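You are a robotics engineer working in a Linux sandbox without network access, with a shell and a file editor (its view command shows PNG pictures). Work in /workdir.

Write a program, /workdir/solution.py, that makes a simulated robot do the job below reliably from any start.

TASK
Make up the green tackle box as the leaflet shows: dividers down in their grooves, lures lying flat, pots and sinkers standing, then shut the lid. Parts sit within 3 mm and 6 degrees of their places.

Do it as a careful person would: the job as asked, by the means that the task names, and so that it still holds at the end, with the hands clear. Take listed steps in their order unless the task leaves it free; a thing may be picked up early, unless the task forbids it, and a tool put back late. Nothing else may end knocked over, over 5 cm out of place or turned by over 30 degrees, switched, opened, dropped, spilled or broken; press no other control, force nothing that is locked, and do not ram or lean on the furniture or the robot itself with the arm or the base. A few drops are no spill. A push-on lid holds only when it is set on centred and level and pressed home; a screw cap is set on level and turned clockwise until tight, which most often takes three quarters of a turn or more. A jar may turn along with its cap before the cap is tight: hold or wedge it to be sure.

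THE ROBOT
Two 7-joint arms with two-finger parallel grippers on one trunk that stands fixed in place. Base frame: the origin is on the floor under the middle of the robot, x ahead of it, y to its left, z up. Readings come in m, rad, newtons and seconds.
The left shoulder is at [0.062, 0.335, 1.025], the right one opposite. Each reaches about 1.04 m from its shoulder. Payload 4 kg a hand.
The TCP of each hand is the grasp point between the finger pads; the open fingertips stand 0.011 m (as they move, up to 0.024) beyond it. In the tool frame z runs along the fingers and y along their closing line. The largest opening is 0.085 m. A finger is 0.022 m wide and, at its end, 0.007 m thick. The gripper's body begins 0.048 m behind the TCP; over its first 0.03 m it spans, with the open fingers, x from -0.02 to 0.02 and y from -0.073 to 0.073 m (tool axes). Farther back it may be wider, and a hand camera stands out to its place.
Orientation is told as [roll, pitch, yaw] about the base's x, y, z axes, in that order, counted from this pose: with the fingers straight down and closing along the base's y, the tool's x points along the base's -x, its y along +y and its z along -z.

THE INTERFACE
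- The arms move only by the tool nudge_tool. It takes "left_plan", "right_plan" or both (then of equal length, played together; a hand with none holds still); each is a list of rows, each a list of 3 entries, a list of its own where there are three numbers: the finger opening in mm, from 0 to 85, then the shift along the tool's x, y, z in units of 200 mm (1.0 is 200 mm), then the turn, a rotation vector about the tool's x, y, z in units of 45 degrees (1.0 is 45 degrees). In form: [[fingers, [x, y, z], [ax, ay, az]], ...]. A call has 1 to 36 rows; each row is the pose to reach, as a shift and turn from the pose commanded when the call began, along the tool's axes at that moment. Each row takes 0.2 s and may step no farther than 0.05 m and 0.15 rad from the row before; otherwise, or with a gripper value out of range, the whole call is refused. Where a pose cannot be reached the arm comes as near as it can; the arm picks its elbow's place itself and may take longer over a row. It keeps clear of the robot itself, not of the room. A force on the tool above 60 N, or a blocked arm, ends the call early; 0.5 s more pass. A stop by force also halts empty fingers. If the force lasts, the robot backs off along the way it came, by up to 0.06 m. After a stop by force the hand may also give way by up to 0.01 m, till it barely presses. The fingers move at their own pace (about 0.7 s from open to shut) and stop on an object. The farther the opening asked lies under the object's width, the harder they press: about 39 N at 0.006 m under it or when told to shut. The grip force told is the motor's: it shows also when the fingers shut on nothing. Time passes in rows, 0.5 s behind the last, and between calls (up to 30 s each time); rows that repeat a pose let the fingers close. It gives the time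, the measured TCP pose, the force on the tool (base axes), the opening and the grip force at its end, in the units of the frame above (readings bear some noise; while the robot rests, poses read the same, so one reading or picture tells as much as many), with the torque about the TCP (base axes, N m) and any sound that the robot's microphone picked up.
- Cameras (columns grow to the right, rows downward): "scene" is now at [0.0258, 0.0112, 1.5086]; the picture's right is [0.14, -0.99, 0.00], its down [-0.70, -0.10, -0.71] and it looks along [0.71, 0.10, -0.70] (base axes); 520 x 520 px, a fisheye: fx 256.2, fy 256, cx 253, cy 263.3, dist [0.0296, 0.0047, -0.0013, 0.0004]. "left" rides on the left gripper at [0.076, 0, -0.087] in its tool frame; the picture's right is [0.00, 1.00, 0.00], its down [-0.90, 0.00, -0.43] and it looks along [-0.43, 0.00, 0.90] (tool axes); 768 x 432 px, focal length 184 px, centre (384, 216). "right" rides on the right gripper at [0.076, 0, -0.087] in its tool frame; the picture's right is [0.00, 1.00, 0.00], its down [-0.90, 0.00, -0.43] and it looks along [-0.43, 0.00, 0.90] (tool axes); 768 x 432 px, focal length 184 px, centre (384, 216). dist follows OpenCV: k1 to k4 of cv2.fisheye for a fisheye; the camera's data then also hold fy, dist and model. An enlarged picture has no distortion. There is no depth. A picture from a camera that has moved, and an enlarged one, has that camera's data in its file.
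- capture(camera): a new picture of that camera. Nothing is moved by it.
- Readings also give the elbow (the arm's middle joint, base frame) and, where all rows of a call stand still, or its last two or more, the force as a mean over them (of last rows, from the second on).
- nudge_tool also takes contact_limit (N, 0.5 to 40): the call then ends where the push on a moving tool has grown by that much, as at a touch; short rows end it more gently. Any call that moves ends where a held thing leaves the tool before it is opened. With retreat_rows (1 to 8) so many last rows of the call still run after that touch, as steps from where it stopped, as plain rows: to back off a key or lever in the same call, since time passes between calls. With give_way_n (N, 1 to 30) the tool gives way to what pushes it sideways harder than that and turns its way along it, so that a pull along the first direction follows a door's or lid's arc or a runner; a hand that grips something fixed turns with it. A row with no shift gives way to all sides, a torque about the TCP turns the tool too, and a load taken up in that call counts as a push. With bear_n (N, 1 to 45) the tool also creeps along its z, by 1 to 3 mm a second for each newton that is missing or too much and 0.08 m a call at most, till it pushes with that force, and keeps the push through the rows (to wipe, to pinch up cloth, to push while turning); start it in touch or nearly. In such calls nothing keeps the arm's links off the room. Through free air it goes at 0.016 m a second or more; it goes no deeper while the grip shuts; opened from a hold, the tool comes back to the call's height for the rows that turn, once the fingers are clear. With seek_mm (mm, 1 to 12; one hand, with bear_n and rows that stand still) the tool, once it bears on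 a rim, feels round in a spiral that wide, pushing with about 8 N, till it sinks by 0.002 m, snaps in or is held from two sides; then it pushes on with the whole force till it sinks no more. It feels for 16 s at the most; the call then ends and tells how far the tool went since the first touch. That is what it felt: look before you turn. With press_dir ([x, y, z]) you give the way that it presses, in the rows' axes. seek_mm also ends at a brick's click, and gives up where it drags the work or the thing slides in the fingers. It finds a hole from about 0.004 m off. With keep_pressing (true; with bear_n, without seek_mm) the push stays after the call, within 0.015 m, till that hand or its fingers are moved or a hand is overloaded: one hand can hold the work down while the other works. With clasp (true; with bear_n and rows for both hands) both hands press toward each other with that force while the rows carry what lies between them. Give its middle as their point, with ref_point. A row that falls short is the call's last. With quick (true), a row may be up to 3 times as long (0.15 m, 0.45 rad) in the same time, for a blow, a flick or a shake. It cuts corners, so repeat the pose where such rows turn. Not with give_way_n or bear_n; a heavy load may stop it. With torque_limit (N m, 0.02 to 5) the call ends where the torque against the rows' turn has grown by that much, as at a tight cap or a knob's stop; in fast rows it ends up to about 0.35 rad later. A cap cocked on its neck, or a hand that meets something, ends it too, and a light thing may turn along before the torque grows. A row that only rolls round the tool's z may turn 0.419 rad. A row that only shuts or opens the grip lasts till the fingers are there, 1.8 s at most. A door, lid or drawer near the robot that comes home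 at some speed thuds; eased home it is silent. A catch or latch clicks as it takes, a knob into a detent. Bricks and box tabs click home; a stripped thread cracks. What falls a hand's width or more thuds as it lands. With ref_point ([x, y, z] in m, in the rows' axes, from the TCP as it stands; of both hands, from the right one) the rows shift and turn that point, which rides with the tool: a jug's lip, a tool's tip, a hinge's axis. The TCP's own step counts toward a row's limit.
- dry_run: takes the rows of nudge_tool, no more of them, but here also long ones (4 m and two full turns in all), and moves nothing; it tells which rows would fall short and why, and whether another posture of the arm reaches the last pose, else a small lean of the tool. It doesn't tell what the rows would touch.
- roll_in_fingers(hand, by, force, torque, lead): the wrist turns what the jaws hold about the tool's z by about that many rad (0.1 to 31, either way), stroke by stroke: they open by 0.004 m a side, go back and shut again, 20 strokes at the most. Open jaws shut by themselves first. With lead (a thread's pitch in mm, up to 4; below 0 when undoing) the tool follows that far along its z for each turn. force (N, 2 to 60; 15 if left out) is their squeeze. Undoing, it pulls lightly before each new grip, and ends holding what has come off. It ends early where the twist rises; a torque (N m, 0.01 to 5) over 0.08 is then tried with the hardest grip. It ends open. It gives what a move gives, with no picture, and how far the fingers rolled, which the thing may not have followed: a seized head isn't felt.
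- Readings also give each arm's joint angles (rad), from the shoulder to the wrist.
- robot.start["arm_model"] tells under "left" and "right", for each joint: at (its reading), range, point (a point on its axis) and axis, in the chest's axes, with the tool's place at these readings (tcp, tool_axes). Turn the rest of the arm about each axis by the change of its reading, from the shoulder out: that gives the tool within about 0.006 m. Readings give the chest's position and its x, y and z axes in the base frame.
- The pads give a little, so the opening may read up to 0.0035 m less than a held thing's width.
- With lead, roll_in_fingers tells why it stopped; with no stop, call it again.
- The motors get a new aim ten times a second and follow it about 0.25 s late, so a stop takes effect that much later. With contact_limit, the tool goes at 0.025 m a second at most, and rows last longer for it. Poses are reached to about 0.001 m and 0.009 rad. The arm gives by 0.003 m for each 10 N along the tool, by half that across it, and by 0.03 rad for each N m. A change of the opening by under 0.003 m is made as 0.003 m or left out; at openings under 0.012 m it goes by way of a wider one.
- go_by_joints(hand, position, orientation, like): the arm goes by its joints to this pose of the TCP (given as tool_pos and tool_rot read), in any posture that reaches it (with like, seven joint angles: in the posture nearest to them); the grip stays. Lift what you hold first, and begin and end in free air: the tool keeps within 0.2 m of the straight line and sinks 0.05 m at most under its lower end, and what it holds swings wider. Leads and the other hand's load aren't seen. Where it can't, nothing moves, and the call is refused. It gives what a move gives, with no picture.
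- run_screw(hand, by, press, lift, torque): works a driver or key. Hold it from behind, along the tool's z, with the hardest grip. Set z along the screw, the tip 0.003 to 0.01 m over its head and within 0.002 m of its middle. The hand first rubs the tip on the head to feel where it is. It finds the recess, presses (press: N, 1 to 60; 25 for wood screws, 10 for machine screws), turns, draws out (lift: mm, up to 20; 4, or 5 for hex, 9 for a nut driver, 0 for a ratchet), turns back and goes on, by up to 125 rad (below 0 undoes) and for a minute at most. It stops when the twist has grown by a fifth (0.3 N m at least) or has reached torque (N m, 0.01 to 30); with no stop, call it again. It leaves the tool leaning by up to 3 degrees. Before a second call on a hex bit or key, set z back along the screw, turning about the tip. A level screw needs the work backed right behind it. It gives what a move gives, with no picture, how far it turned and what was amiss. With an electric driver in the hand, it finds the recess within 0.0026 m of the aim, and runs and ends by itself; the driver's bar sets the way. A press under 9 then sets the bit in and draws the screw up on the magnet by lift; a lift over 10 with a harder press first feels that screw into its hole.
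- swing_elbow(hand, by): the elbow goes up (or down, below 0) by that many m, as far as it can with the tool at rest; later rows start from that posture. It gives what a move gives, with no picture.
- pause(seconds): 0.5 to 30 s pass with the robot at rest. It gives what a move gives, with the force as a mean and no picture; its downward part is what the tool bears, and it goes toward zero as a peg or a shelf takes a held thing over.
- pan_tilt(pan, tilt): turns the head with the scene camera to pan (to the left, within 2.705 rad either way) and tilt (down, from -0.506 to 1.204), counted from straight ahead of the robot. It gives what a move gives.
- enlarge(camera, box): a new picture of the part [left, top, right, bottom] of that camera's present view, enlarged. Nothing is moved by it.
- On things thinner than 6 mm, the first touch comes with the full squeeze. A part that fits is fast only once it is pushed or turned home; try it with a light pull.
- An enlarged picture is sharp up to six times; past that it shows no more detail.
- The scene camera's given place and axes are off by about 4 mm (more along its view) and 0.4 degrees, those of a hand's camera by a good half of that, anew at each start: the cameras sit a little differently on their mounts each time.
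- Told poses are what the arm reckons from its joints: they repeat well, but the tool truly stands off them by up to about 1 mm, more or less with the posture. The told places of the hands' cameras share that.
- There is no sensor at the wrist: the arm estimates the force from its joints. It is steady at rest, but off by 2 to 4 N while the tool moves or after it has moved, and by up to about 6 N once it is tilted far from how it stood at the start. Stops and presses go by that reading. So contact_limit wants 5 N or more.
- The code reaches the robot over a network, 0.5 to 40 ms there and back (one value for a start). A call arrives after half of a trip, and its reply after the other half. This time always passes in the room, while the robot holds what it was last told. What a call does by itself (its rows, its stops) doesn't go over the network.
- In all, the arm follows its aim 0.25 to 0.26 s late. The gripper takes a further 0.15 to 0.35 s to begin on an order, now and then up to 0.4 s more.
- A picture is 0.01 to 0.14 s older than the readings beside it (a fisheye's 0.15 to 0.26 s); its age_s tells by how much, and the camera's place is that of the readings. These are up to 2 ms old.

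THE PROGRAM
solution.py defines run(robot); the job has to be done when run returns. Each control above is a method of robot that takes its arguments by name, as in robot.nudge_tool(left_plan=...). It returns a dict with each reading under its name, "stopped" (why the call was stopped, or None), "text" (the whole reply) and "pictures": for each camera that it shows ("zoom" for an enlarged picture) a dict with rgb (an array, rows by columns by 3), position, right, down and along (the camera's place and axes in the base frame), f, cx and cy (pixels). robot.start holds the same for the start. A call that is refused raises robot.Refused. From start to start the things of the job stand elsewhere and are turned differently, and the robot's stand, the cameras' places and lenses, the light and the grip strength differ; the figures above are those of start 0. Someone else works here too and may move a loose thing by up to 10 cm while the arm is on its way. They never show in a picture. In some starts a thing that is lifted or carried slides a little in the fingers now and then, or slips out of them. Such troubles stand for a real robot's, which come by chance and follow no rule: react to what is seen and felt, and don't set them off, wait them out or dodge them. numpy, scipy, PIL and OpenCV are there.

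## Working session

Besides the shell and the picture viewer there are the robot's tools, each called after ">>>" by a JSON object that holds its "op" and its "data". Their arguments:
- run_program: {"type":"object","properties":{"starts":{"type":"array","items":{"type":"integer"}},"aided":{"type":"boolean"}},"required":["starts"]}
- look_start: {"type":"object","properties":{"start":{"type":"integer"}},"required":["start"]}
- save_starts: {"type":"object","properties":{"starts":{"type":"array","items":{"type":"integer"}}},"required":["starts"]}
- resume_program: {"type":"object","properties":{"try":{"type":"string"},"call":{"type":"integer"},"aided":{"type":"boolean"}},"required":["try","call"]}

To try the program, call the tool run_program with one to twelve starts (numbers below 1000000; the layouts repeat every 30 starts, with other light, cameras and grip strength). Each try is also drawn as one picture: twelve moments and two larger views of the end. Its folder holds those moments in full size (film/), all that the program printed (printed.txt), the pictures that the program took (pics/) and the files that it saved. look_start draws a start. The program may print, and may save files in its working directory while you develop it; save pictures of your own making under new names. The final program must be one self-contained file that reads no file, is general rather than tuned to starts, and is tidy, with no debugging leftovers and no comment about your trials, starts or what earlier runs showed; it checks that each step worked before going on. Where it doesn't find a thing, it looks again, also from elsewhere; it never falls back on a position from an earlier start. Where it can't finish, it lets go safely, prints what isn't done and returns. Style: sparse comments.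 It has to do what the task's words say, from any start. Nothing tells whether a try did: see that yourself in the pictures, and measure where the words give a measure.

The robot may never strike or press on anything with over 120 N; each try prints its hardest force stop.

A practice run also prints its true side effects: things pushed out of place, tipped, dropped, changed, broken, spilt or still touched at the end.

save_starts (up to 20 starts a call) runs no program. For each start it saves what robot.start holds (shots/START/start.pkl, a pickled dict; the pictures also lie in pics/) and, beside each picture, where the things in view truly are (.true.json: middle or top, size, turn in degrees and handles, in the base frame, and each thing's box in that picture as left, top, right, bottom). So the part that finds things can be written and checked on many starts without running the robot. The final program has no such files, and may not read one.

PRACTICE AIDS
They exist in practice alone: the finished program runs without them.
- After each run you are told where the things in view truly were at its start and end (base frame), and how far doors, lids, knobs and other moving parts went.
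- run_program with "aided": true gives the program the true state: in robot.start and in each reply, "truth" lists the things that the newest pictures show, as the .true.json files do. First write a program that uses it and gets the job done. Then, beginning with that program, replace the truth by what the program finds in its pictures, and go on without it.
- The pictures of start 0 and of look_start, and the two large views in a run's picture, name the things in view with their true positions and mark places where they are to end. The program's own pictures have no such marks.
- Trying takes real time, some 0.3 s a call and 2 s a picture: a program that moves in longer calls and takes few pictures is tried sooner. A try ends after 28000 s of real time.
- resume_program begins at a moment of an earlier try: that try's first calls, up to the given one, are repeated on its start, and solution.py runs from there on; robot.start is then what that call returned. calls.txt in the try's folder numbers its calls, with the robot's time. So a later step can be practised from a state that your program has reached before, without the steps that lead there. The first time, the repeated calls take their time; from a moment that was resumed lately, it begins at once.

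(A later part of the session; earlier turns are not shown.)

```bash
cd /workdir && cat src/cd_stray.py src/cc_find.py
```

```text
# ---------------------------------------------------------------- finding what has fallen

class Sight:
    """A hand's view at half size, with the depth of everything that is known to be in it."""

    def __init__(self, view, world):
        self.view, self.world, self.log, self.marks = view, world, view.log[::2, ::2], []
        size = self.log.shape[:2]
        pixels = grid(*map(np.arange, size))[:, ::-1].reshape(size + (2,)) * 2
        self.rays = np.dstack([(pixels - view.centre) / view.f, np.ones(size)]) @ view.camera[:3, :3].T
        lid = lid_pose(world.box, world.lid)
        table, box, rack = map(self.render, (world.floors()[:1], placed(world.box, BOX_BODY), world.rack_body()))
        covers = [placed(thing.T, thing.kind.body) for thing in world.things()] + [view.blockers, placed(lid, LID_OPAQUE)]
        cover = ndimage.minimum_filter(self.render(np.vstack(covers + [placed(card, CARD_BODY[0]) for card in world.cards])), 5)
        self.depth = np.min([table, box, rack, cover], axis=0)
        self.covered = cover <= self.depth
        self.in_box, self.on_rack = box < 9, ndimage.binary_dilation(rack < 9, iterations=2)
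        self.veiled = self.render(placed(lid, LID_BODY)) < self.depth
        self.bare = ~(self.covered | self.in_box | self.on_rack | self.veiled)

    def render(self, blocks):
        depth = np.full(self.rays.shape[:2], 9, np.float32)
        for b in blocks:
            pixels = np.clip(self.view.project(ends(b)) / 2, 0, 1000).astype(int)
            window = np.s_[pixels[:, 1].min():pixels[:, 1].max() + 2, pixels[:, 0].min():pixels[:, 0].max() + 2]
            rays = self.rays[window]
            depth[window] = np.minimum(depth[window], depths(self.view.eye, rays.reshape(-1, 3), b[None]).reshape(rays.shape[:2]))
        return depth

    def evidence(self, kind, grey):
        """One mask for each of the kind's patterns."""
        c, wide = Colours(self.log, grey, int(self.view.f / 22) * 2 + 1), int(self.view.f / 130) + 1
        green = c.chroma * np.cos((c.hue - 150) * DEG)
        dull = green < (0.4 * np.median(green[self.in_box]) if self.in_box.any() else 0)
        metal = (ndimage.binary_erosion(self.in_box) & dull
                 | ~ndimage.binary_dilation(self.in_box, iterations=2 * wide) & (np.abs(c.local) > 0.15)) & (c.chroma < 0.13)
        tan = c.coloured(38, 80, 0.1) & (c.chroma < 0.55)
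        if kind is SINKER:
            brass = c.coloured(0, 65, 0.14)
            large = ndimage.binary_dilation(ndimage.binary_erosion(brass, iterations=wide), iterations=2 * wide)
            return [metal, ndimage.binary_dilation(brass & ~large)]
        if kind is DIVIDER:
            return [tan | c.burnt]
        if kind is POPPER:
            return [(c.light > 0.2) & (c.local > 0.08) & (c.chroma < 0.16), ndimage.binary_fill_holes(c.coloured(*RED.hue, 0.25))]
        vivid = ndimage.binary_fill_holes(c.coloured(*kind.hue, np.where(self.veiled, 0.15, 0.3 if kind.round else 0.45)))
        return [vivid] + {RED: [c.coloured(60, 110, 0.1) & (c.local > 0.15)], YELLOW: [metal], BLUE: [tan]}.get(kind, [])

    def mark(self, kind, grey):
        """Maps how much each pixel speaks for a kind, or against it. Glare tells nothing."""
        doubtful = self.covered | self.on_rack & (kind in (CRANK, YELLOW))
        glare = self.log.min(2) > np.log(180)
        for marked in map(ndimage.binary_closing, self.evidence(kind, grey)):
            inward = ndimage.distance_transform_edt(marked) - ndimage.distance_transform_edt(~marked)
            marks = np.clip(0.2 + inward * 200 / self.view.f, glare - 1.0, np.where(doubtful, 0.1, 1))
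            self.marks.append(marks.astype(np.float32))

    def votes(self, points, pattern=0):
        """The marks at points (sets, points, 3), and which of the points nothing known hides."""
        pixels = (self.view.project(points) / 2).astype(np.float32)
        depth = cv2.remap(self.depth, pixels, None, cv2.INTER_NEAREST)
        seen = ((points - self.view.eye) @ self.view.camera[:3, 2] < depth + MM) & (depth > 0)
        return cv2.remap(self.marks[pattern], pixels, None, cv2.INTER_LINEAR), seen


@functools.cache
def skin(kind, count=200):
    """Points spread evenly over a part, their normals, and the area of each in square mm."""
    hull, random = ConvexHull(kind.cloud), np.random.default_rng(0)
    triangles = kind.cloud[hull.simplices]
    areas = np.linalg.norm(np.cross(*(triangles[:, 1:] - triangles[:, :1]).transpose(1, 0, 2)), axis=1)
    chosen = random.choice(len(areas), 30 * count, p=areas / areas.sum())
    points, normals = (random.dirichlet([1, 1, 1], len(chosen))[:, None] @ triangles[chosen])[:, 0], hull.equations[chosen, :3]
    raised, spread, gaps = points + 3 * MM * normals, [], np.full(len(points), np.inf)
    for _ in range(count):
        spread.append(gaps.argmax())
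        gaps = np.minimum(gaps, np.linalg.norm(raised - raised[spread[-1]], axis=1))
    return points[spread], normals[spread], hull.area / MM ** 2 / count


def patterns(kind):
    """The pieces of skin that show each of a part's colours."""
    points, normals, area = skin(kind)
    x, _, z = points.T / MM
    groups = [(x < 20, 1), (x > 22, 1)] if kind is POPPER else [(z > 19, 1), (z < 19, 0.3)] if kind.form == "pot" else [(z > -1, 1)]
    ring = (np.tile(25 * MM * Z, (6, 1)), np.vstack([np.eye(3), -np.eye(3)]), 25)
    return [(points[group], normals[group], area * weight) for group, weight in groups] + [ring] * (kind is SINKER)


def support(kind, poses, sights, fixed):
    """The area by which the pictures speak for each pose, and its share of all that would show.

    A pose that floats or sticks in something counts less. A sinker mirrors what is round it: in the box only its top is grey.
    """
    total, whole, turned = 0, 1, poses[:, :3, :3].transpose(0, 2, 1)
    for number, (points, normals, area) in enumerate(patterns(kind)):
        points, normals = points @ turned + poses[:, None, :3, 3], normals @ turned
        for sight in sights:
            marks, seen = sight.votes(points, number)
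            toward = unit(sight.view.eye - poses[:, :3, 3])[..., None]
            shown = area * seen * np.maximum(normals @ toward, 0)[..., 0]
            if kind is SINKER and not number:
                walled = (sight.world.off_box(poses[:, :3, 3]) < 0)[:, None] & (marks < 0)
                shown *= (normals @ unit(toward[..., 0] + Z)[..., None])[..., 0] > np.where(walled, 0.92, 0.62)
            total, whole = total + (marks * shown).sum(1), whole + shown.sum(1)
    gaps = outside(skin(kind)[0][:60] @ turned + poses[:, None, :3, 3], fixed).min(2, initial=0.03) / MM
    total -= whole * (0.03 * np.maximum(-gaps - 0.5, 0).sum(1).clip(0, 25) + 0.04 * np.maximum(gaps.min(1) - 3, 0))
    return total / len(sights), total / whole


def climb(kind, poses, sights, fixed, free, random):
    """The best supported pose near any of the poses; unless it is free, it only moves on the level."""
    for size in (7, 4.5, 3, 2, 1.3, 0.8):
        best = poses[np.argsort(-support(kind, poses, sights, fixed)[0])[:16]]
        poses = best[random.integers(len(best), size=400)] @ pose(kind.middle)
        steps = size * MM * random.normal(size=(400, 6)) * random.uniform(size=(400, 1)) * [1, 1, free, free, free, 1]
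        poses[:, :3, :3] = turn(steps[:, 3:] / np.linalg.norm(kind.cloud[0] - kind.middle)) @ poses[:, :3, :3]
        poses[:, :3, 3] += steps[:, :3]
        poses = np.vstack([best, poses @ pose(-kind.middle)])
    return poses[support(kind, poses, sights, fixed)[0].argmax()]


def clumps(sights, place, reach):
    """Groups of points round a place at which the pictures agree on one of the colours; the largest of each."""
    axes = [np.arange(-reach, reach, 3 * MM)] * 2 + [np.arange(2, 62, 3) * MM]
    points = (grid(*axes) + [*place[:2], TABLE]).reshape(len(axes[0]), -1, 3)
    for pattern, most in zip(range(len(sights[0].marks)), (4, 2)):
        votes = np.array([marks * seen for marks, seen in (sight.votes(points, pattern) for sight in sights)])
        agreed = (votes > 0.5).sum(0) - (votes < -0.5).sum(0) >= 2
        labels = ndimage.label(agreed.reshape([len(axis) for axis in axes]), np.ones((3, 3, 3)))[0].reshape(agreed.shape)
        sizes = np.bincount(labels[agreed], minlength=1)
        yield from (points[labels == label] for label in np.argsort(-sizes)[:most] if sizes[label] >= 4)


def scattered(kind, clump, rest, floor, random):
    """Many poses in a clump: at rest on the floor, or, with no rest given, lying anyhow."""
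    spots = clump[random.integers(len(clump), size=1500)] + random.normal(size=(1500, 3)) * 5 * MM
    poses = np.tile(np.eye(4), (len(spots), 1, 1))
    if rest is None:
        poses[:, :3, :3], poses[:, :3, 3] = Rotation.random(len(spots), random).as_matrix(), spots
        return poses @ pose(-kind.middle)
    poses[:, :3, :3], poses[:, :3, 3] = turn(np.outer(random.uniform(0, 7, len(spots)), Z)), spots * [1, 1, 0] + floor * Z
    return poses @ rest


def polish(kind, T, views, screens):
    """Fits the outline of a thing that lies anyhow, from a pose that is nearly right."""
    axes = T[:3, {"divider": [0, 1, 2], "lure": [1, 2]}.get(kind.form, [0, 1])].T
    swings = [np.concatenate([np.cross(axis, -T[:3, :3] @ kind.middle), axis]) * 6 * DEG for axis in axes]
    return fit(T, [(view, kind.shape) for view in views], shifts(2 * MM, X, Y, Z) + swings, screens)


def readings(kind, clump, sights, world):
    """The ways in which a part may lie in a clump, each with the price of believing it."""
    middle, random = clump.mean(0), np.random.default_rng(0)
    views, screens, floor = [sight.view for sight in sights], [world.screens()], world.floor_under(middle)
    fixed = np.vstack([world.floors(), world.parts()])
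    fixed = fixed[outside(middle, fixed) < (0.03 if kind.round else 0.06)]
    for rest, price in kind.rests + [(None, 0.1 if kind is DIVIDER else 0.17)]:
        free = rest is None
        T = climb(kind, scattered(kind, clump, rest, floor, random), sights, fixed, free, random)
        trials = [T] if support(kind, T[None], sights, fixed)[1] > 0.1 else []
        if trials and kind is not DIVIDER and (kind.form == "lure" or abs(T[2, 2]) < 0.9):
            length, centre = T[:3, 2 if kind.round else 0], pose(apply(T, kind.middle))
            about = pose(rot=turn(np.pi * (unit(Z - length * length[2]) if free else Z)))
            trials.append(climb(kind, (centre @ about @ inverse(centre) @ T)[None], sights, fixed, free, random))
        for T in trials:
            T, quality = polish(kind, T, views, screens) if free else refit(Thing(kind, T), views, 2.5 * MM, 8 * DEG, screens)
            area, share = np.ravel(support(kind, T[None], sights, fixed))
            thing = Thing(kind, levelled(kind, T), quality, True)
            needless = free and kind is not DIVIDER and any(
                abs(thing.place[2] - floor - other.place[2]) < 4.5 * MM and abs(thing.tilt - other.tilt) < 16 * DEG
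                for other in (Thing(kind, rest) for rest, _ in kind.rests))
            shaded = kind is SINKER and world.off_box(thing.place) < 0
            least = 15 if shaded else 35 if kind.round else 110
            if quality > (0.3 if shaded and area > 40 and share > 0.5 else 0.42) and share > 0.12 and area > least:
                yield thing, area, price + 0.2 * needless - 0.4 * share


def levelled(kind, T):
    """A lure's outline hardly tells its roll, so it is taken to lie as flat as it can."""
    rolls = [turn(X * a * DEG) for a in range(0, 360, 3)] * (kind.form == "lure")
    return max([T] + [T @ pose(kind.middle, R) @ pose(-kind.middle) for R in rolls], key=lambda T: T[2, 2])


def righted(divider, views, screens):
    """A divider's pose or the flipped one: whichever has the cut corners where the pictures show them."""
    def shown(T):
        T, _ = fit(T, [(view, DIVIDER.shape) for view in views], shifts(MM, X, Y, Z) + turns(2 * DEG, X, Y, Z), screens)
        return fit(T, [(view, DIVIDER.shape[2:]) for view in views], shifts(0.02 * MM, X), screens)[1]

    return max(divider.T, divider.T @ DIVIDER.flip, key=shown)


def standing_sinkers(views, place, reach, world):
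    """Sinkers that stand in their cells. There they mirror the walls, and only their outline tells."""
    screens = [world.screens()]
    for seat in (world.seat(slot) for slot in world.due() if LEAFLET[slot][0] is SINKER):
        starts = [Thing(SINKER, shifted(seat, y * MM * seat[:3, 1])) for y in range(-18, 19, 6)]
        fits = [refit(start, views, 4 * MM, 0, screens) for start in starts if np.linalg.norm(start.place - place) < reach]
        sinker = Thing(SINKER, *max(fits, key=lambda f: f[1], default=(seat, 0)), sure=True)
        if sinker.quality > 0.57 and share_in_view(sinker, views, screens) > 0.15 and all(
                np.linalg.norm(other.place - sinker.place) > 0.01 for other in world.things()):
            yield sinker


def locate(kind, views, place, reach, world):
    """The parts of a kind that may lie near a place, in whatever way they have fallen; the likeliest first."""
    if standing := list(standing_sinkers(views, place, reach, world)) if kind is SINKER else []:
        return sorted(standing, key=lambda thing: -thing.quality)
    sights, found = [Sight(view, world) for view in views], []
    grey = np.median(np.vstack([sight.log[sight.bare] for sight in sights] + [sights[0].log[0]]), axis=0)
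    for sight in sights:
        sight.mark(kind, grey)
    for clump in clumps(sights, place, reach):
        found += readings(kind, clump, sights, world)

    def belief(thing, area, price):
        return thing.quality - price + 0.6 * area / max(a for other, a, _ in found if np.linalg.norm(other.place - thing.place) < 0.03)

    return [thing for thing, _, _ in sorted(found, key=lambda f: -belief(*f))]


# ---------------------------------------------------------------- finding things

def patches(mask, least, most):
    """Middle, long axis' heading and cells of each patch whose area lies between so many square mm."""
    labels, _ = ndimage.label(mask)
    found = []
    for number, window in enumerate(ndimage.find_objects(labels), 1):
        cells = np.argwhere(labels[window] == number) + [window[0].start, window[1].start]
        if least <= len(cells) * (Map.STEP / MM) ** 2 <= most:
            axis = np.linalg.eigh(np.cov(cells.T))[1][:, 1]
            found.append((cells.mean(0), np.arctan2(axis[1], axis[0]), cells))
    return found


def tidied(mask, close=0, opened=0):
    """The mask with gaps closed, then thin parts removed; sizes in mm."""
    mask = mask.astype(np.uint8)
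    for operation, size in ((cv2.MORPH_CLOSE, close), (cv2.MORPH_OPEN, opened)):
        size = 2 * int(size * MM / Map.STEP / 2) + 1
        mask = cv2.morphologyEx(mask, operation, cv2.getStructuringElement(cv2.MORPH_ELLIPSE, (size, size)))
    return mask > 0


class Colours:
    """Lightness, chroma and hue of a picture, told against the table's own grey, and where it is burnt out."""

    def __init__(self, log, grey, window=25):
        colours = log - grey
        self.light, self.burnt = colours.mean(2), (log[..., :2].min(2) > np.log(254)) & (log[..., 2] > np.log(180))
        red, yellow = colours[..., 0] - colours[..., 1:].mean(2), 0.866 * (colours[..., 1] - colours[..., 2])
        self.chroma, self.hue = np.hypot(red, yellow), np.arctan2(yellow, red) / DEG
        small = np.clip(128 + 100 * self.light[::2, ::2], 0, 255).astype(np.uint8)
        self.local = self.light - (cv2.resize(cv2.medianBlur(small, window), self.light.shape[::-1]) - 128.0) / 100

    def coloured(self, low, high, least):
        return ((self.hue - low) % 360 < high - low) & (self.chroma > least)

    def evidence(self, kind):
        if kind is SINKER:
            return (self.local < -0.13) & (self.chroma < 0.25)
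        if kind is POPPER:
            return (self.local > 0.2) & (self.chroma < 0.14) & (self.light > 0.25) | self.coloured(*RED.hue, 0.3)
        if kind is DIVIDER:
            return self.coloured(*kind.hue, 0.1) & (self.chroma < 0.45) & (self.light > 0.1) | self.burnt
        return self.coloured(*kind.hue, 0.2 if kind.round else 0.3)


class Scan(Map, Colours):
    """A map of the table top, on which what has been found is covered."""

    def __init__(self, views):
        Map.__init__(self, views, TABLE, (0.12, -0.76), (1.0, 0.70))
        self.views, self.eye, self.free = views, views[0].eye, self.seen.copy()
        middle = self.seen & (np.abs(self.points[..., 0] - 0.52) < 0.13) & (np.abs(self.points[..., 1] + 0.05) < 0.45)
        Colours.__init__(self, self.log, np.median(self.log[middle], axis=0))

    def shadow(self, points, grow=0):
        """The cells that a convex body hides from the camera."""
        drop = np.maximum(self.eye[2] - points[:, 2:], 0.02)
        cells = self.index(self.eye + (points - self.eye) * (self.eye[2] - self.z) / drop)
        ring = cv2.convexHull(np.rint(cells[:, ::-1]).astype(np.int32))
        mask = cv2.fillConvexPoly(np.zeros(self.seen.shape, np.uint8), ring, 1)
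        return cv2.polylines(mask, [ring], True, 1, 1 + int(2 * grow * MM / self.STEP)) > 0

    def cover(self, blocks, grow):
        for b in blocks:
            self.free &= ~self.shadow(ends(b), grow)

    def lifted(self, index, height):
        """The place of something that high which shows at this cell."""
        place = self.place(index)
        return place + (self.eye[:2] - place) * height / (self.eye[2] - self.z)

    def best_view(self, place):
        return min(self.views, key=lambda v: np.abs(v.project(place) / v.rgb.shape[1::-1] - 0.5).max())

    def sights(self, T, shape):
        return [(self.best_view(T[:3, 3]), shape)]

    def table_edges(self):
        """The x of the table's front edge and the y of the wall at its left."""
        light = cv2.GaussianBlur(self.light, (0, 0), 1)
        (i0, j0), (i1, j1) = self.index([[0.47, -0.45], [0.62, 0.42]]).astype(int)
        ahead = np.quantile(light[4:i0, j0:j1] - light[:i0 - 4, j0:j1], 0.3, axis=1)
        beside = np.quantile(light[i0:i1, j1:], 0.3, axis=0)
        front = np.flatnonzero(ahead > 0.45 * ahead.max()).max(initial=0)
        wall = np.append(np.flatnonzero(beside > 0.2), len(beside))[0]
        return self.place((front + 2, j1 + wall))

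    def cards(self):
        """Poses of the two leaflets that stand on the table, each at the middle of its foot."""
        light = cv2.GaussianBlur(self.light, (0, 0), 1)
        behind = np.roll(light, -3, 0)
        plain = (self.chroma < 0.14) & (light < 0.25) & (np.abs(self.local) < 0.25)
        foot = np.clip((behind - np.roll(light, 2, 0) - 0.03) / 0.1, 0, 1) * (behind > 0.03)
        foot *= np.roll(ndimage.uniform_filter1d(plain.astype(np.float32), 16, axis=0), 12, 0) ** 2
        foot = np.where(self.seen, ndimage.maximum_filter1d(foot, 3, axis=0) * self.free, 0.3).astype(np.float32)
        foot[:int(self.index([0.55, 0])[0])] = 0
        width, slopes, scores = int(CARD_SIZE[0] * MM / self.STEP), np.arange(-0.24, 0.24, 0.008), []
        window = np.concatenate([np.full(40, -0.25 / 40), np.full(width, 1 / width), np.full(40, -0.25 / 40)])
        for slope in slopes:
            lean = np.float32([[1, 0, 0], [slope, 1, -slope * foot.shape[1] / 2]])
            level = cv2.warpAffine(foot, lean, foot.shape[::-1], flags=cv2.INTER_LINEAR | cv2.WARP_INVERSE_MAP)
            scores.append(cv2.filter2D(level, -1, window[None], borderType=cv2.BORDER_CONSTANT)[::2, ::4])
        scores, found = np.array(scores), []
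        while len(found) < 2 and scores.max() > 0.25:
            k, row, column = np.array(np.unravel_index(scores.argmax(), scores.shape)) * [1, 2, 4]
            scores[:, :, max(0, (column - width) // 4):(column + width) // 4] = 0
            T = flat_pose(*self.place((row + slopes[k] * (column - foot.shape[1] / 2), column)), -np.arctan(slopes[k]))
            found.append(fit(T, [(view, CARD_SHAPE) for view in self.views],
                             shifts(6 * MM, X) + shifts(40 * MM, T[:3, 1]) + turns(1.5 * DEG, Z))[0])
        return found

    def box(self, before):
        """Pose and lid angle of the box, looked for also where it was before; None for both if it isn't seen."""
        green, guesses, found = self.coloured(100, 150, 0.11) & self.free, [] if before is None else [before], []
        for gaps in (12, 36):
            for _, _, cells in patches(tidied(green, gaps, 30), 15000, 80000):
                middle, sides, angle = cv2.minAreaRect(cells.astype(np.float32))
                guesses += [flat_pose(*self.lifted(middle, 17 * MM), (angle + 90 * quarter) * DEG)
                            for quarter in ((0, 2) if sides[0] > sides[1] else (1, 3))]
        for T in guesses:
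            T, quality = fit(T, [(view, BOX_SHAPE) for view in self.views], shifts(22 * MM, X, Y) + turns(9 * DEG, Z))
            opened, seen = find_lid(T, self.views)
            stayed = before is not None and apart(T, before)[1] < 1
            found.append((quality + seen + 0.2 * stayed * (quality + seen > 0.6), T, opened))
        quality, T, opened = max(found, key=lambda f: f[0], default=(0, None, None))
        return (T, opened) if quality > 0.6 else (None, None)

    def rack(self):
        """The rack's pose, or None."""
        wood = tidied(self.coloured(5, 65, 0.15) & self.free, 12, 16)
        found = [(None, 0.3)]
        for middle, heading, cells in patches(wood, 4000, 20000):
            T = flat_pose(*self.lifted(middle, 12 * MM), heading)
            found.append(fit(T, self.sights(T, RACK_SHAPE), shifts(25 * MM, T[:3, 0]) + shifts(12 * MM, T[:3, 1])
                             + turns(8 * DEG, Z)))
        return max(found, key=lambda f: f[1])[0]

    def things(self, kind, count, doubts=()):
        """The likeliest things of a kind; each is then covered, so that it isn't found twice."""
        marked = self.evidence(kind) & self.free
        least, most, opened = {"divider": (600, 2600, 9), "lure": (200, 2600, 5), "pot": (50, 1300, 2.5),
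                               "sinker": (50, 900, 5)}[kind.form]
        found = []
        for middle, heading, cells in patches(tidied(marked, 5, opened), least, most) if count else ():
            poses = [] if kind is DIVIDER else [flat_pose(*self.lifted(middle, kind.height * 0.6), heading + a)
                                                 for a in ((0,) if kind.round else (0, np.pi))]
            if kind.fallen is not None:
                poses += [flat_pose(*self.lifted(middle, kind.width / 2 * MM), heading + a * DEG) @ kind.fallen
                          for a in (range(0, 360, 90) if kind.round else (90,))]
            tried = []
            for T in poses:
                thing = Thing(kind, T)
                thing.T, thing.quality = refit(thing, [self.best_view(thing.place)], 12 * MM, 25 * DEG)
                inside = self.shadow(apply(thing.T, kind.shape[0][0] if kind.round else kind.cloud))
                overlap = (marked & inside).sum() / max((inside & self.free).sum(), 0.4 * inside.sum(), len(cells))
                thing.quality *= min(1, 0.35 + overlap) * (1 if thing.upright or not kind.round else 0.85)
                tried.append(thing)
            found.append(max(tried, key=lambda thing: thing.quality))
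        kept = []
        for thing in sorted(found, key=lambda thing: -thing.quality):
            others = [other.place for other in kept] + [other.place for other in doubts if other.kind is kind]
            if len(kept) < count and thing.quality > 0.25 and all(np.linalg.norm(thing.place - p) > 0.02 for p in others):
                kept.append(thing)
                self.free &= ~self.shadow(apply(thing.T, kind.cloud), 5)
        return kept


def refit(thing, views, reach, spin, blockers=(), rise=0):
    """Fits a thing that rests on something level; where that fits badly, from starts all round as well."""
    kind, T = thing.kind, thing.T
    across = unit(T[:3, 1] * [1, 1, 0] + 1e-6 * Y)
    sights = [(view, kind.shape) for view in views]

    def attempt(T, along):
        moves = shifts(along, np.cross(across, Z)) + shifts(min(reach, 0.01), across) + (shifts(rise, Z) if rise else [])
        return fit(T, sights, moves + ([] if kind.round and thing.upright else turns(spin, Z)), blockers)

    found = [attempt(T, min(reach, 0.01))]
    if reach > 0.015 and found[0][1] < 0.72:
        found += [attempt(shifted(T, way * distance), 7 * MM) for distance, step in ((0.5 * reach, 60), (0.9 * reach, 36))
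                  for way in spun(pose(), step)[:, :3, 0]]
    T, quality = max(found, key=lambda f: f[1])
    if kind.form == "lure" and reach > 0.015 and quality < 0.72:
        found += [attempt(start, 0.028) for start in spun(T, 180)]
    return max(found, key=lambda f: f[1])


def share_in_view(thing, views, blockers):
    seen, whole = (sum(len(outline(thing.T, thing.kind.shape, view, b)[0]) for view in views) for b in (blockers, ()))
    return seen / max(whole, 1)


def find_roll(lure, view):
    """How far a lure is rolled about its length, told by its eye; None if the eye doesn't show."""
    kind, rolls = lure.kind, np.arange(-70, 70, 0.5) * DEG
    eye = lathe([(0.5, 0), (2.05, 0)]) + [0.355 * np.ptp(kind.cloud[:, 0]), 0.7 * MM, 0.54 * kind.height]
    eyes = eye + np.outer(np.arange(-4.5, 4.6, 0.25), X)[:, None] * MM
    pixels = view.project(apply(lure.T, eyes @ turn(-np.outer(rolls, X))[:, None] + kind.middle))
    colours = view.sample(pixels.reshape(-1, len(eye), 2)) @ np.float32([0.6, 0.6, -0.2])
    pupil, ring = colours[:, :36], colours[:, 36:]
    score = (ring.mean(1) - ring.std(1) - pupil.mean(1) - pupil.std(1)).reshape(len(rolls), -1).max(1)
    weight = np.maximum(score - 0.75 * score.max(), 0) * (np.abs(rolls - rolls[score.argmax()]) < 8 * DEG)
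    return np.average(rolls, weights=weight) if score.max() > 0.2 else None


def shows_eye(lure, view):
    roll = find_roll(lure, view)
    return roll is not None and abs(roll) < 50 * DEG


def speckles(lure, view, screens):
    """The fine pattern on a lure's upper side, laid out flat; zero where it is hidden or glares."""
    along, angle = np.meshgrid(np.linspace(-0.3, 0.22, 120), np.linspace(-1, 1, 80))
    radius = np.interp(along, *LURE_PROFILE.T[::-1]) / 2
    points = np.dstack([along, radius * np.sin(angle), radius * np.cos(angle)]) * np.ptp(lure.kind.cloud, axis=0)
    points = apply(lure.T, points + lure.kind.middle)
    light = view.sample(view.project(points)).mean(2)
    fine = np.clip(cv2.GaussianBlur(light, (0, 0), 0.8) - cv2.GaussianBlur(light, (0, 0), 3), -0.03, 0.03)
    blocked = hidden(view.eye, points.reshape(-1, 3), np.vstack([view.blockers, screens])).reshape(light.shape)
    edges = cv2.GaussianBlur(fine, (0, 0), 2.5) > 0.016
    return fine * ~ndimage.binary_dilation(blocked | edges | (light > np.log(261)), iterations=4)


def likeness(known, pattern):
    """How well two patterns match; NaN if either shows too little."""
    part = known[18:-18, 8:-8]
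    enough = min(np.mean(a != 0) for a in (part, pattern)) > 0.4
    return cv2.matchTemplate(pattern, part, cv2.TM_CCORR_NORMED).max() if enough else np.nan


def find_lid(box, views):
    """The angle at which the lid rests, shut or at its stop, and the share of its outline and of its tab seen there."""
    def shown(angle):
        T, whole = fit(lid_pose(box, angle), [(view, LID_SHAPE) for view in views], turns(5 * DEG, box[:3, 0]) + shifts(MM, X, Y))
        tab = fit(T, [(view, LID_SHAPE[3:]) for view in views], shifts(2 * MM, X, Y))[1]
        return angle, 0.7 * whole + 0.3 * tab - 0.13 * (angle == LID_SHUT)  # the box's rim alone passes for a shut lid's frame

    return max(shown(LID_SHUT), shown(LID_STOP), key=lambda f: f[1])
```

```bash
cd /workdir && cat src/a_base.py src/bb_things.py src/d_rig.py
```

```text
"""Makes up the green tackle box as its leaflet shows and shuts the lid."""
import contextlib
import copy
import functools
import itertools
from collections import Counter, namedtuple

import cv2
import numpy as np
from scipy import ndimage
from scipy.spatial import ConvexHull
from scipy.spatial.transform import Rotation

MM = 1e-3
DEG = np.pi / 180
HANDS = ("left", "right")
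X, Y, Z = np.eye(3)
DOWN = np.diag([-1.0, 1.0, -1.0])
TABLE = 0.74


# ---------------------------------------------------------------- geometry

def turn(vector):
    return Rotation.from_rotvec(vector).as_matrix()


def pose(place=(0, 0, 0), rot=np.eye(3)):
    T = np.eye(4)
    T[:3, :3], T[:3, 3] = rot, place
    return T


def inverse(T):
    return pose(-T[:3, :3].T @ T[:3, 3], T[:3, :3].T)


def apply(T, points):
    return np.asarray(points) @ T[:3, :3].T + T[:3, 3]


def shifted(T, by):
    return pose(T[:3, 3] + by, T[:3, :3])


def flat_pose(x, y, yaw=0.0, z=TABLE):
    return pose((x, y, z), turn(Z * yaw))


def spun(T, step):
    """T turned about its own z in steps of so many degrees."""
    return T @ np.array([pose(rot=turn(Z * a * DEG)) for a in np.arange(0, 360, step)])


def yaw_of(T):
    return np.arctan2(T[1, 0], T[0, 0])


def apart(A, B):
    """Distance and angle between two poses."""
    return (np.linalg.norm(A[:3, 3] - B[:3, 3]),
            Rotation.from_matrix(A[:3, :3].T @ B[:3, :3]).magnitude())


def unit(v):
    return v / (np.linalg.norm(v, axis=-1, keepdims=True) + 1e-12)


def grid(*axes):
    return np.stack(np.meshgrid(*axes, indexing="ij"), -1).reshape(-1, len(axes))


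# A block is a row of 16 numbers: centre, half sizes, axes, and the room to keep round it.

def block(x, y, z, room=0.0):
    """A block from its extents in mm."""
    spans = np.sort(np.array([x, y, z], float), axis=1) * MM
    return np.concatenate([spans.mean(1), np.diff(spans)[:, 0] / 2, np.eye(3).ravel(), [room * MM]])


def placed(T, blocks):
    """The blocks at one pose, or at each of a stack of poses."""
    blocks = np.asarray(blocks).reshape(-1, 16)
    R, t = T[..., None, :3, :3], T[..., None, :3, 3]
    out = np.broadcast_to(blocks, T.shape[:-2] + blocks.shape).copy()
    out[..., :3] = (R @ blocks[:, :3, None])[..., 0] + t
    out[..., 6:15] = (R @ blocks[:, 6:15].reshape(-1, 3, 3)).reshape(out.shape[:-1] + (9,))
    return out


def ends(b):
    """The corners of a block, its room included."""
    return b[:3] + (grid(*[(-1, 1)] * 3) * (b[3:6] + b[15])) @ b[6:15].reshape(3, 3).T


def rods(a, b, radius):
    along = unit(b - a)
    side = unit(np.cross(along, Y + 1e-3 * X))
    axes = np.stack([side, np.cross(along, side), along], -1).reshape(a.shape[:-1] + (9,))
    half = np.linalg.norm(b - a, axis=-1, keepdims=True) / 2 * Z
    return np.concatenate([(a + b) / 2, half, axes, np.full(a.shape[:-1] + (1,), radius)], -1)


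def offsets(points, blocks):
    """How far each point lies outside each block, along each of that block's axes."""
    R = blocks[:, 6:15].reshape(-1, 3, 3)
    local = (points @ R.transpose(1, 0, 2).reshape(3, -1)).reshape(points.shape[:-1] + (len(R), 3))
    return np.abs(local - np.einsum("ni,nij->nj", blocks[:, :3], R)) - blocks[:, 3:6]


def outside(points, blocks):
    x, y, z = np.moveaxis(offsets(points, blocks), -1, 0)
    return np.maximum(np.maximum(x, y), z)


def clearance(moving, fixed, enough=0.03):
    """Least gap to the fixed blocks for each set in moving (sets, blocks, 16), by separating axes."""
    gaps = np.full(len(moving), enough)
    a = moving.reshape(-1, 16)
    Rf = fixed[:, 6:15].reshape(-1, 3, 3)
    bound = (np.linalg.norm(a[:, 3:6], axis=1) + a[:, 15])[:, None] + fixed[:, 15] + enough
    i, j = np.nonzero((np.maximum(offsets(a[:, :3], fixed), 0) ** 2).sum(2) < bound ** 2)
    Ra = a[i, 6:15].reshape(-1, 3, 3).transpose(0, 2, 1)
    R, t = Ra @ Rf[j], (Ra @ (fixed[j, :3] - a[i, :3])[..., None])[..., 0]
    S, ha, hb = np.abs(R), a[i, 3:6], fixed[j, 3:6]
    on_a = np.abs(t) - ha - np.einsum("nij,nj->ni", S, hb)
    on_b = np.abs(np.einsum("ni,nij->nj", t, R)) - hb - np.einsum("ni,nij->nj", ha, S)
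    p, q = [1, 2, 0], [2, 0, 1]
    crossed = (np.abs(t[:, q, None] * R[:, p] - t[:, p, None] * R[:, q])
               - ha[:, p, None] * S[:, q] - ha[:, q, None] * S[:, p]
               - hb[:, None, p] * S[:, :, q] - hb[:, None, q] * S[:, :, p])
    sine = np.sqrt(np.maximum(1 - R ** 2, 1e-6))
    crossed = np.where(sine > 0.05, crossed / sine, -1).reshape(-1, 9)
    gap = np.hstack([on_a, on_b, crossed]).max(1) - a[i, 15] - fixed[j, 15]
    np.minimum.at(gaps, i // moving.shape[1], gap)
    return gaps


def depths(eye, rays, blocks):
    """Where each ray first meets a block, in lengths of that ray."""
    R = blocks[:, 6:15].reshape(-1, 3, 3)
    start = np.einsum("ni,nij->nj", eye - blocks[:, :3], R)
    step = np.einsum("pi,nij->pnj", rays, R) + 1e-12
    half = blocks[:, 3:6] + blocks[:, 15:]
    a, b = (-half - start) / step, (half - start) / step
    enter, leave = np.minimum(a, b).max(2), np.maximum(a, b).min(2)
    return np.where((enter < leave) & (enter > 0.01), enter, np.inf).min(1, initial=np.inf)


def hidden(eye, points, blocks):
    return depths(eye, points - eye, blocks) < 1 - 1.5 * MM / np.linalg.norm(points - eye, axis=1)


# ---------------------------------------------------------------- the things (sizes in mm)

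# A shape is a list of convex pieces: points, and the mix of colours that drops across their outline.
ANY, BRIGHT, GREEN = np.zeros(3), np.ones(3) / 3, np.array([-0.5, 1.0, 0.0])
FLOOR, RIM, ROW, PITCH = 4.0, 34.0, 29.5, 24.0
HINGE = np.array([0, 62.5, 34.5]) * MM
LID_LENGTH, LID_SHUT, LID_STOP = 123.0, 2 * DEG, 125 * DEG
LURE_PROFILE = np.array([(0.1, -0.5), (0.6, -0.27), (0.92, -0.04), (1, 0.17), (0.88, 0.34), (0.56, 0.46), (0.14, 0.5)])


def corners(x, y, z):
    return grid(np.atleast_1d(x), np.atleast_1d(y), np.atleast_1d(z)) * MM


def lathe(profile):
    angle = np.arange(36) * 10 * DEG
    return np.vstack([np.stack([r * np.cos(angle), r * np.sin(angle), z + 0 * angle], 1) for r, z in profile]) * MM


def groove(number):
    return -120 + PITCH * number


WALLS = [((-123, 123), (-60.5, -57.5)), ((-123, 123), (57.5, 60.5)), ((-120, 120), (-1.5, 1.5)),
         ((-123, -120), (-57.5, 57.5)), ((120, 123), (-57.5, 57.5)), ((22.5, 25.5), (1.5, 57.5))]
BOX_SHAPE = [(corners(x, y, RIM), GREEN) for x, y in WALLS]
BOX_BODY = np.array([block((-123, 123), (-60, 60), (0, FLOOR))] + [block(x, y, (0, RIM)) for x, y in WALLS]
                    + [block((groove(k) - 3.45, groove(k) + 3.45), y, (0, RIM))
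                       for k in range(1, 10) for y in ((-57.5, -54.5), (-4.5, 4.5), (54.5, 57.5))])
BOX_OUTSIDE = block((-123, 123), (-61, 64), (0, RIM))
LID_FRAME = [((-123, -119), (-LID_LENGTH, -2)), ((119, 123), (-LID_LENGTH, -2)), ((-123, 123), (-LID_LENGTH, -119))]
LID_SHAPE = ([(corners(x, y, (-0.5, 2.5)), np.array([-1.0, 1.0, 0.0])) for x, y in LID_FRAME]
             + [(corners((-22, 22), (-132, -120), (-8, 3)), np.array([1.0, 0.0, -1.0]))])
LID_OPAQUE = np.array([block(x, y, (-0.5, 2.5)) for x, y in LID_FRAME] + [block((-22, 22), (-133, -118), (-9, 4))])
LID_BODY = np.array([block((-123, 123), (-60, 0), (-0.5, 3), 1), block((-122, 122), (1 - LID_LENGTH, -60), (-0.5, 3), 4),
                     block((-22, 22), (-133, -118), (-9, 4), 4)])
RACK_SLOTS = [pose((0.034 * (k - 2.5), 0, 6 * MM)) for k in range(6)]
RACK_SHAPE = [(corners((-98, 98), (-22, 22), (0, 16)), np.array([1.0, 0.0, -1.0]))]
RACK_BODY = np.array([block((-98, 98), (-22, 22), (0, 6))]
                     + [block(np.clip([x - 12, x + 12], -98, 98), (-22, 22), (0, 16)) for x in range(-102, 103, 34)])
CARD_SIZE, CARD_LEAN = (420, 300), pose(rot=turn(Y * 29 * DEG))
CARD_SHAPE = [(apply(CARD_LEAN, corners(0, (-210, 210), (0, 300))), BRIGHT)]
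CARD_BODY = np.vstack([placed(CARD_LEAN, block((0, 10), (-210, 210), (0, 300), 8)),
                       block((140, 200), (-210, 210), (0, 262), 8), block((70, 140), (-210, 210), (0, 125), 8)])


class Kind:
    """One sort of part. It stands on its origin; a lure's head is at +x, a divider is thin along x."""

    def __init__(self, name, form, shape, body, width, hue=None):
        self.name, self.form, self.shape, self.width, self.hue = name, form, shape, width, hue
        self.body = np.array(body)
        self.cloud = np.vstack([cloud for cloud, _ in shape])
        self.middle = (self.cloud.min(0) + self.cloud.max(0)) / 2
        self.height = self.cloud[:, 2].max()
        self.round = form in ("pot", "sinker")
        fall, axis = {"divider": (90, 1.25), "pot": (90, 14), "sinker": (101, 7.3), "lure": (0, 0)}[form]
        tipped = turn(Y * fall * DEG)
        self.fallen = pose(Z * axis * MM - tipped @ self.middle, tipped) if fall else None
        self.flip = pose(self.middle) @ pose(rot=turn(X * np.pi)) @ pose(-self.middle)
        self.rests = [(pose(), 0)] + [(self.fallen, 0.02)] * bool(fall) + [(self.flip, 0.05)] * (form == "pot")


def divider():
    """Its two lower corners are cut, to lead it into the grooves."""
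    tops = [corners((-1.25, 1.25), y, 29.5) for y in (-27.5, 27.5)]
    cuts = [np.vstack([corners((-1.25, 1.25), s * 25.2, 0), corners((-1.25, 1.25), s * 27.5, 2.3)]) for s in (-1, 1)]
    shape = [(np.vstack(tops), BRIGHT), (np.vstack(tops + cuts), ANY)] + [(piece, ANY) for piece in tops + cuts]
    return Kind("divider", "divider", shape, [block((-1.25, 1.25), (-27.5, 27.5), (0.5, 29.5))], 2.5, (25, 65))


def lure(name, length, width, height, cue, hue):
    cloud = lathe(LURE_PROFILE)[:, [2, 0, 1]] * [length + 1.5, width / 2, height / 2] + Z * (height / 2 - 0.2) * MM
    body = [block((-length / 2, 0), (-0.42 * width, 0.42 * width), (1, height - 1)),
            block((0, length / 2), (-width / 2, width / 2), (0.5, height))]
    return Kind(name, "lure", [(cloud, np.array(cue))], body, width, hue)


def pot(name, cue, hue):
    shape = [(lathe([(14, 19), (14, 25), (13.3, 26)]), np.array(cue)), (lathe([(12.6, 0), (13, 1), (13.2, 19), (14, 25)]), ANY)]
    body = [placed(T, block((-13.3, 13.3), (-7.4, 7.4), (0.5, 26)))[0] for T in spun(pose(), 120)]
    return Kind(name, "pot", shape, body, 28, hue)


DIVIDER = divider()
SINKER = Kind("sinker", "sinker",
              [(lathe([(8, 0), (8, 7), (7.6, 11), (6.6, 16), (5.4, 19.5), (4.1, 22)]), ANY), (lathe([(4.1, 22)]), BRIGHT)],
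              [block((-r, r), (-r, r), (0.5, top)) for r, top in ((7, 17), (4.6, 22.5), (2.4, 27))], 14)
POPPER = lure("white popper", 78, 22, 17, (1, 0, 0), None)
CRANK = lure("orange crank", 54, 24, 17, (0.8, 0, -0.5), (12, 64))
MINNOW = lure("green minnow", 78, 20, 16, (0, 0.8, -0.5), (58, 120))
RED = pot("red bead pot", (1, -1, 0), (-20, 14))
YELLOW = pot("yellow shot pot", (0.5, 0.5, -1), (42, 68))
BLUE = pot("blue swivel pot", (-1, 0, 1), (195, 240))
KINDS = (POPPER, CRANK, MINNOW, RED, YELLOW, BLUE, DIVIDER, SINKER)

# The leaflet: kind, row (+1 at the hinge) and the groove number at the part's middle.
LEAFLET = [(DIVIDER, 1, 4), (DIVIDER, 1, 8), (DIVIDER, 1, 9), (DIVIDER, -1, 1), (DIVIDER, -1, 3), (DIVIDER, -1, 6),
           (CRANK, -1, 4.5), (POPPER, -1, 8), (MINNOW, 1, 2),
           (YELLOW, 1, 5), (BLUE, 1, 7), (RED, -1, 2), (SINKER, 1, 8.5), (SINKER, 1, 9.53), (SINKER, -1, 0.47)]
STAGES = (range(6), range(6, 9), range(9, 15))


class Thing:
    """A part and its pose. It is sure once a hand's camera has seen it there.

    A lure may be rolled off its flat (None until that is known), or flipped: not showing its upper side.
    """

    def __init__(self, kind, T, quality=0.0, sure=False):
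        self.kind, self.T, self.quality, self.sure = kind, T, quality, sure
        self.rolled, self.flipped = None, False

    @property
    def place(self):
        return apply(self.T, self.kind.middle)

    @property
    def tilt(self):
        return np.arccos(np.clip(self.T[2, 2], -1, 1))

    @property
    def upright(self):
        return self.tilt < 2 * DEG

    @property
    def fit(self):
        """Whether it can go into its seat the way up it is."""
        return self.upright and not self.flipped

    def around(self, margin):
        """The corners of a box that holds it with a margin."""
        return apply(self.T, grid(*zip(self.kind.cloud.min(0) - margin, self.kind.cloud.max(0) + margin)))


def lid_pose(box, angle):
    return box @ pose(HINGE, turn(-X * angle))


# ---------------------------------------------------------------- the robot

class Trouble(Exception):
    """A step didn't go as planned."""


class Blocked(Trouble):
    """The arm can't get to a posture."""


def finger_lines(opening):
    """Sharp edges of both fingers, in the tool's frame."""
    lines = np.array([[(11, 1.6, -33), (11, 1.6, -6)], [(11, 6.7, -32), (11, 6.7, -14)],
                      [(-11, 0.1, -28), (-11, 0.1, -7)], [(7.5, 9.2, -6.7), (7.5, 11, -6.7)],
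                      [(11, 0.6, -3), (11, 6, -3)]]) + [0, opening / 2, tip_depth(opening)]
    return [(line * [1, s, 1] * MM, ANY) for s in (-1, 1) for line in lines]


class Rig:
    """Moves the arms and takes pictures."""

    def __init__(self, robot):
        self.robot, self.now = robot, robot.start
        self.chains = {hand: Chain(robot.start, hand) for hand in HANDS}
        self.asked = {hand: min(85.0, self.width(hand)) for hand in HANDS}
        self.mounts = {hand: inverse(self.tool(hand)) @ View(robot.start["pictures"][hand]).camera for hand in HANDS}
        self.head = None

    def tool(self, hand):
        return pose(self.now[hand + "_tool_pos"],
                    Rotation.from_euler("xyz", self.now[hand + "_tool_rot"]).as_matrix() @ DOWN)

    def joints(self, hand):
        return np.array(self.now[hand + "_joint angles"])

    def width(self, hand):
        return self.now[hand + "_width"] / MM

    def follow(self, hand, poses, touch=None):
        """One row for each pose; tells whether it ended at a touch of so many newtons."""
        steps = inverse(self.tool(hand)) @ np.array(poses)
        rows = [[float(self.asked[hand]), (step[:3, 3] / 0.2).tolist(),
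                 (Rotation.from_matrix(step[:3, :3]).as_rotvec() / (45 * DEG)).tolist()] for step in steps]
        try:
            self.now = self.robot.nudge_tool(**{hand + "_plan": rows}, **({"contact_limit": touch} if touch else {}))
        except self.robot.Refused as refusal:
            raise Trouble(str(refusal))
        stopped = self.now["stopped"]
        if stopped and not (touch and "as was asked" in stopped):
            raise Trouble(stopped)
        return bool(stopped)

    def slide(self, hand, T, stride=0.02, touch=None):
        start = self.tool(hand)
        way, spin = T[:3, 3] - start[:3, 3], Rotation.from_matrix(T[:3, :3] @ start[:3, :3].T).as_rotvec()
        if np.linalg.norm(spin) > 40 * DEG:
            raise Trouble("the hand would have to turn too far")
        rows = int(min(36, 1 + max(np.linalg.norm(way) / stride, np.linalg.norm(spin) / 0.12)))
        return self.follow(hand, [pose(start[:3, 3] + way * s, turn(spin * s) @ start[:3, :3])
                                  for s in np.arange(1, rows + 1) / rows], touch)

    def nudge(self, hand, by, stride=0.02, touch=None):
        return self.slide(hand, shifted(self.tool(hand), by), stride, touch)

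    def approach(self, hand, T, stride=0.02):
        if self.slide(hand, T, stride, touch=10) or np.linalg.norm(self.now[hand + "_force"]) > 14:
            raise Trouble("something is in the fingers' way")

    def settle(self, hand, T, within=0.3 * MM):
        """Goes to T and works off what friction in the joints leaves over."""
        for _ in range(5):
            miss = apply(self.tool(hand), Z * 0.024) - apply(T, Z * 0.024)
            if np.linalg.norm(miss * [1, 1, 0.5]) < within and apart(self.tool(hand), T)[1] < 0.5 * DEG:
                return
            self.approach(hand, T)
        if apart(self.tool(hand), T)[0] > 2 * MM:
            raise Trouble("the arm falls short")

    def grip(self, hand, opening):
        self.asked[hand] = min(opening, 85)
        self.follow(hand, [self.tool(hand)])
        return self.width(hand)

    def swing(self, hand, q, halvings=3):
        T = self.chains[hand].forward(q)[0][0]
        try:
            self.now = self.robot.go_by_joints(
                hand=hand, position=T[:3, 3].tolist(), like=q.tolist(),
                orientation=Rotation.from_matrix(T[:3, :3] @ DOWN).as_euler("xyz").tolist())
        except self.robot.Refused as refusal:
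            if not halvings:
                raise Blocked(str(refusal))
            for stop in ((self.joints(hand) + q) / 2, q):
                self.swing(hand, stop, halvings - 1)
        if self.now["stopped"]:
            raise Blocked(self.now["stopped"])

    def look(self, hand, points):
        """The hand camera's picture of the part of its view that holds the points."""
        camera = self.tool(hand) @ self.mounts[hand]
        local = apply(inverse(camera), points)
        size = np.array([768, 432])
        pixels = np.clip(size / 2 + 183.5 * local[:, :2] / np.maximum(local[:, 2:], 0.01), 0, size)
        half = size * np.clip((np.ptp(pixels, axis=0) / size).max() / 2, 1 / 12, 0.49)
        middle = np.clip((pixels.min(0) + pixels.max(0)) / 2, half, size - half)
        reply = self.robot.enlarge(camera=hand, box=np.rint([middle - half, middle + half]).astype(int).ravel().tolist())
        return View(reply["pictures"]["zoom"], camera, placed(self.tool(hand), gripper(self.width(hand))))

    def calibrate(self, hand):
        """How well the hand's camera shows the fingers, and how it sits on its mount by that."""
        sights, mount = [], self.mounts[hand]
        for opening in (85, 20):
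            width = self.grip(hand, opening)
            view = self.look(hand, apply(self.tool(hand), corners((-11, 11), (-width / 2 - 22, width / 2 + 22), (-20, 30))))
            view.camera, view.blockers = mount, view.blockers[:0]
            sights.append((view, finger_lines(width)))
        moves = shifts(5 * MM, mount[:3, 0], mount[:3, 1]) + shifts(9 * MM, mount[:3, 2])
        fine = [move / 4 for move in moves] + turns(0.1 * DEG, X, Y) + turns(0.4 * DEG, Z)
        T, quality = max((fit(fit(pose(Z * start * MM), sights, moves)[0], sights, fine) for start in range(-12, 13, 3)),
                         key=lambda f: f[1])
        return quality, inverse(T) @ mount

    def overlook(self, place, half):
        """The scene camera's picture of what lies round a place."""
        if self.head is None:
            self.now = self.robot.pan_tilt(pan=0.0, tilt=0.9)
            self.head = self.robot.capture(camera="scene")["pictures"]["scene"]
        head = self.head
        x, y, z = (np.dot(place - head["position"], head[k]) for k in ("right", "down", "along"))
        angle = np.arctan2(np.hypot(x, y), z)
        middle = [head["cx"], head["cy"]] + unit(np.array([x, y])) * head["f"] * angle * (1 + head["dist"][0] * angle ** 2)
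        box = np.clip(np.rint([middle - half, middle + half]), 0, len(head["rgb"]))
        return View(self.robot.enlarge(camera="scene", box=box.astype(int).ravel().tolist())["pictures"]["zoom"])
```

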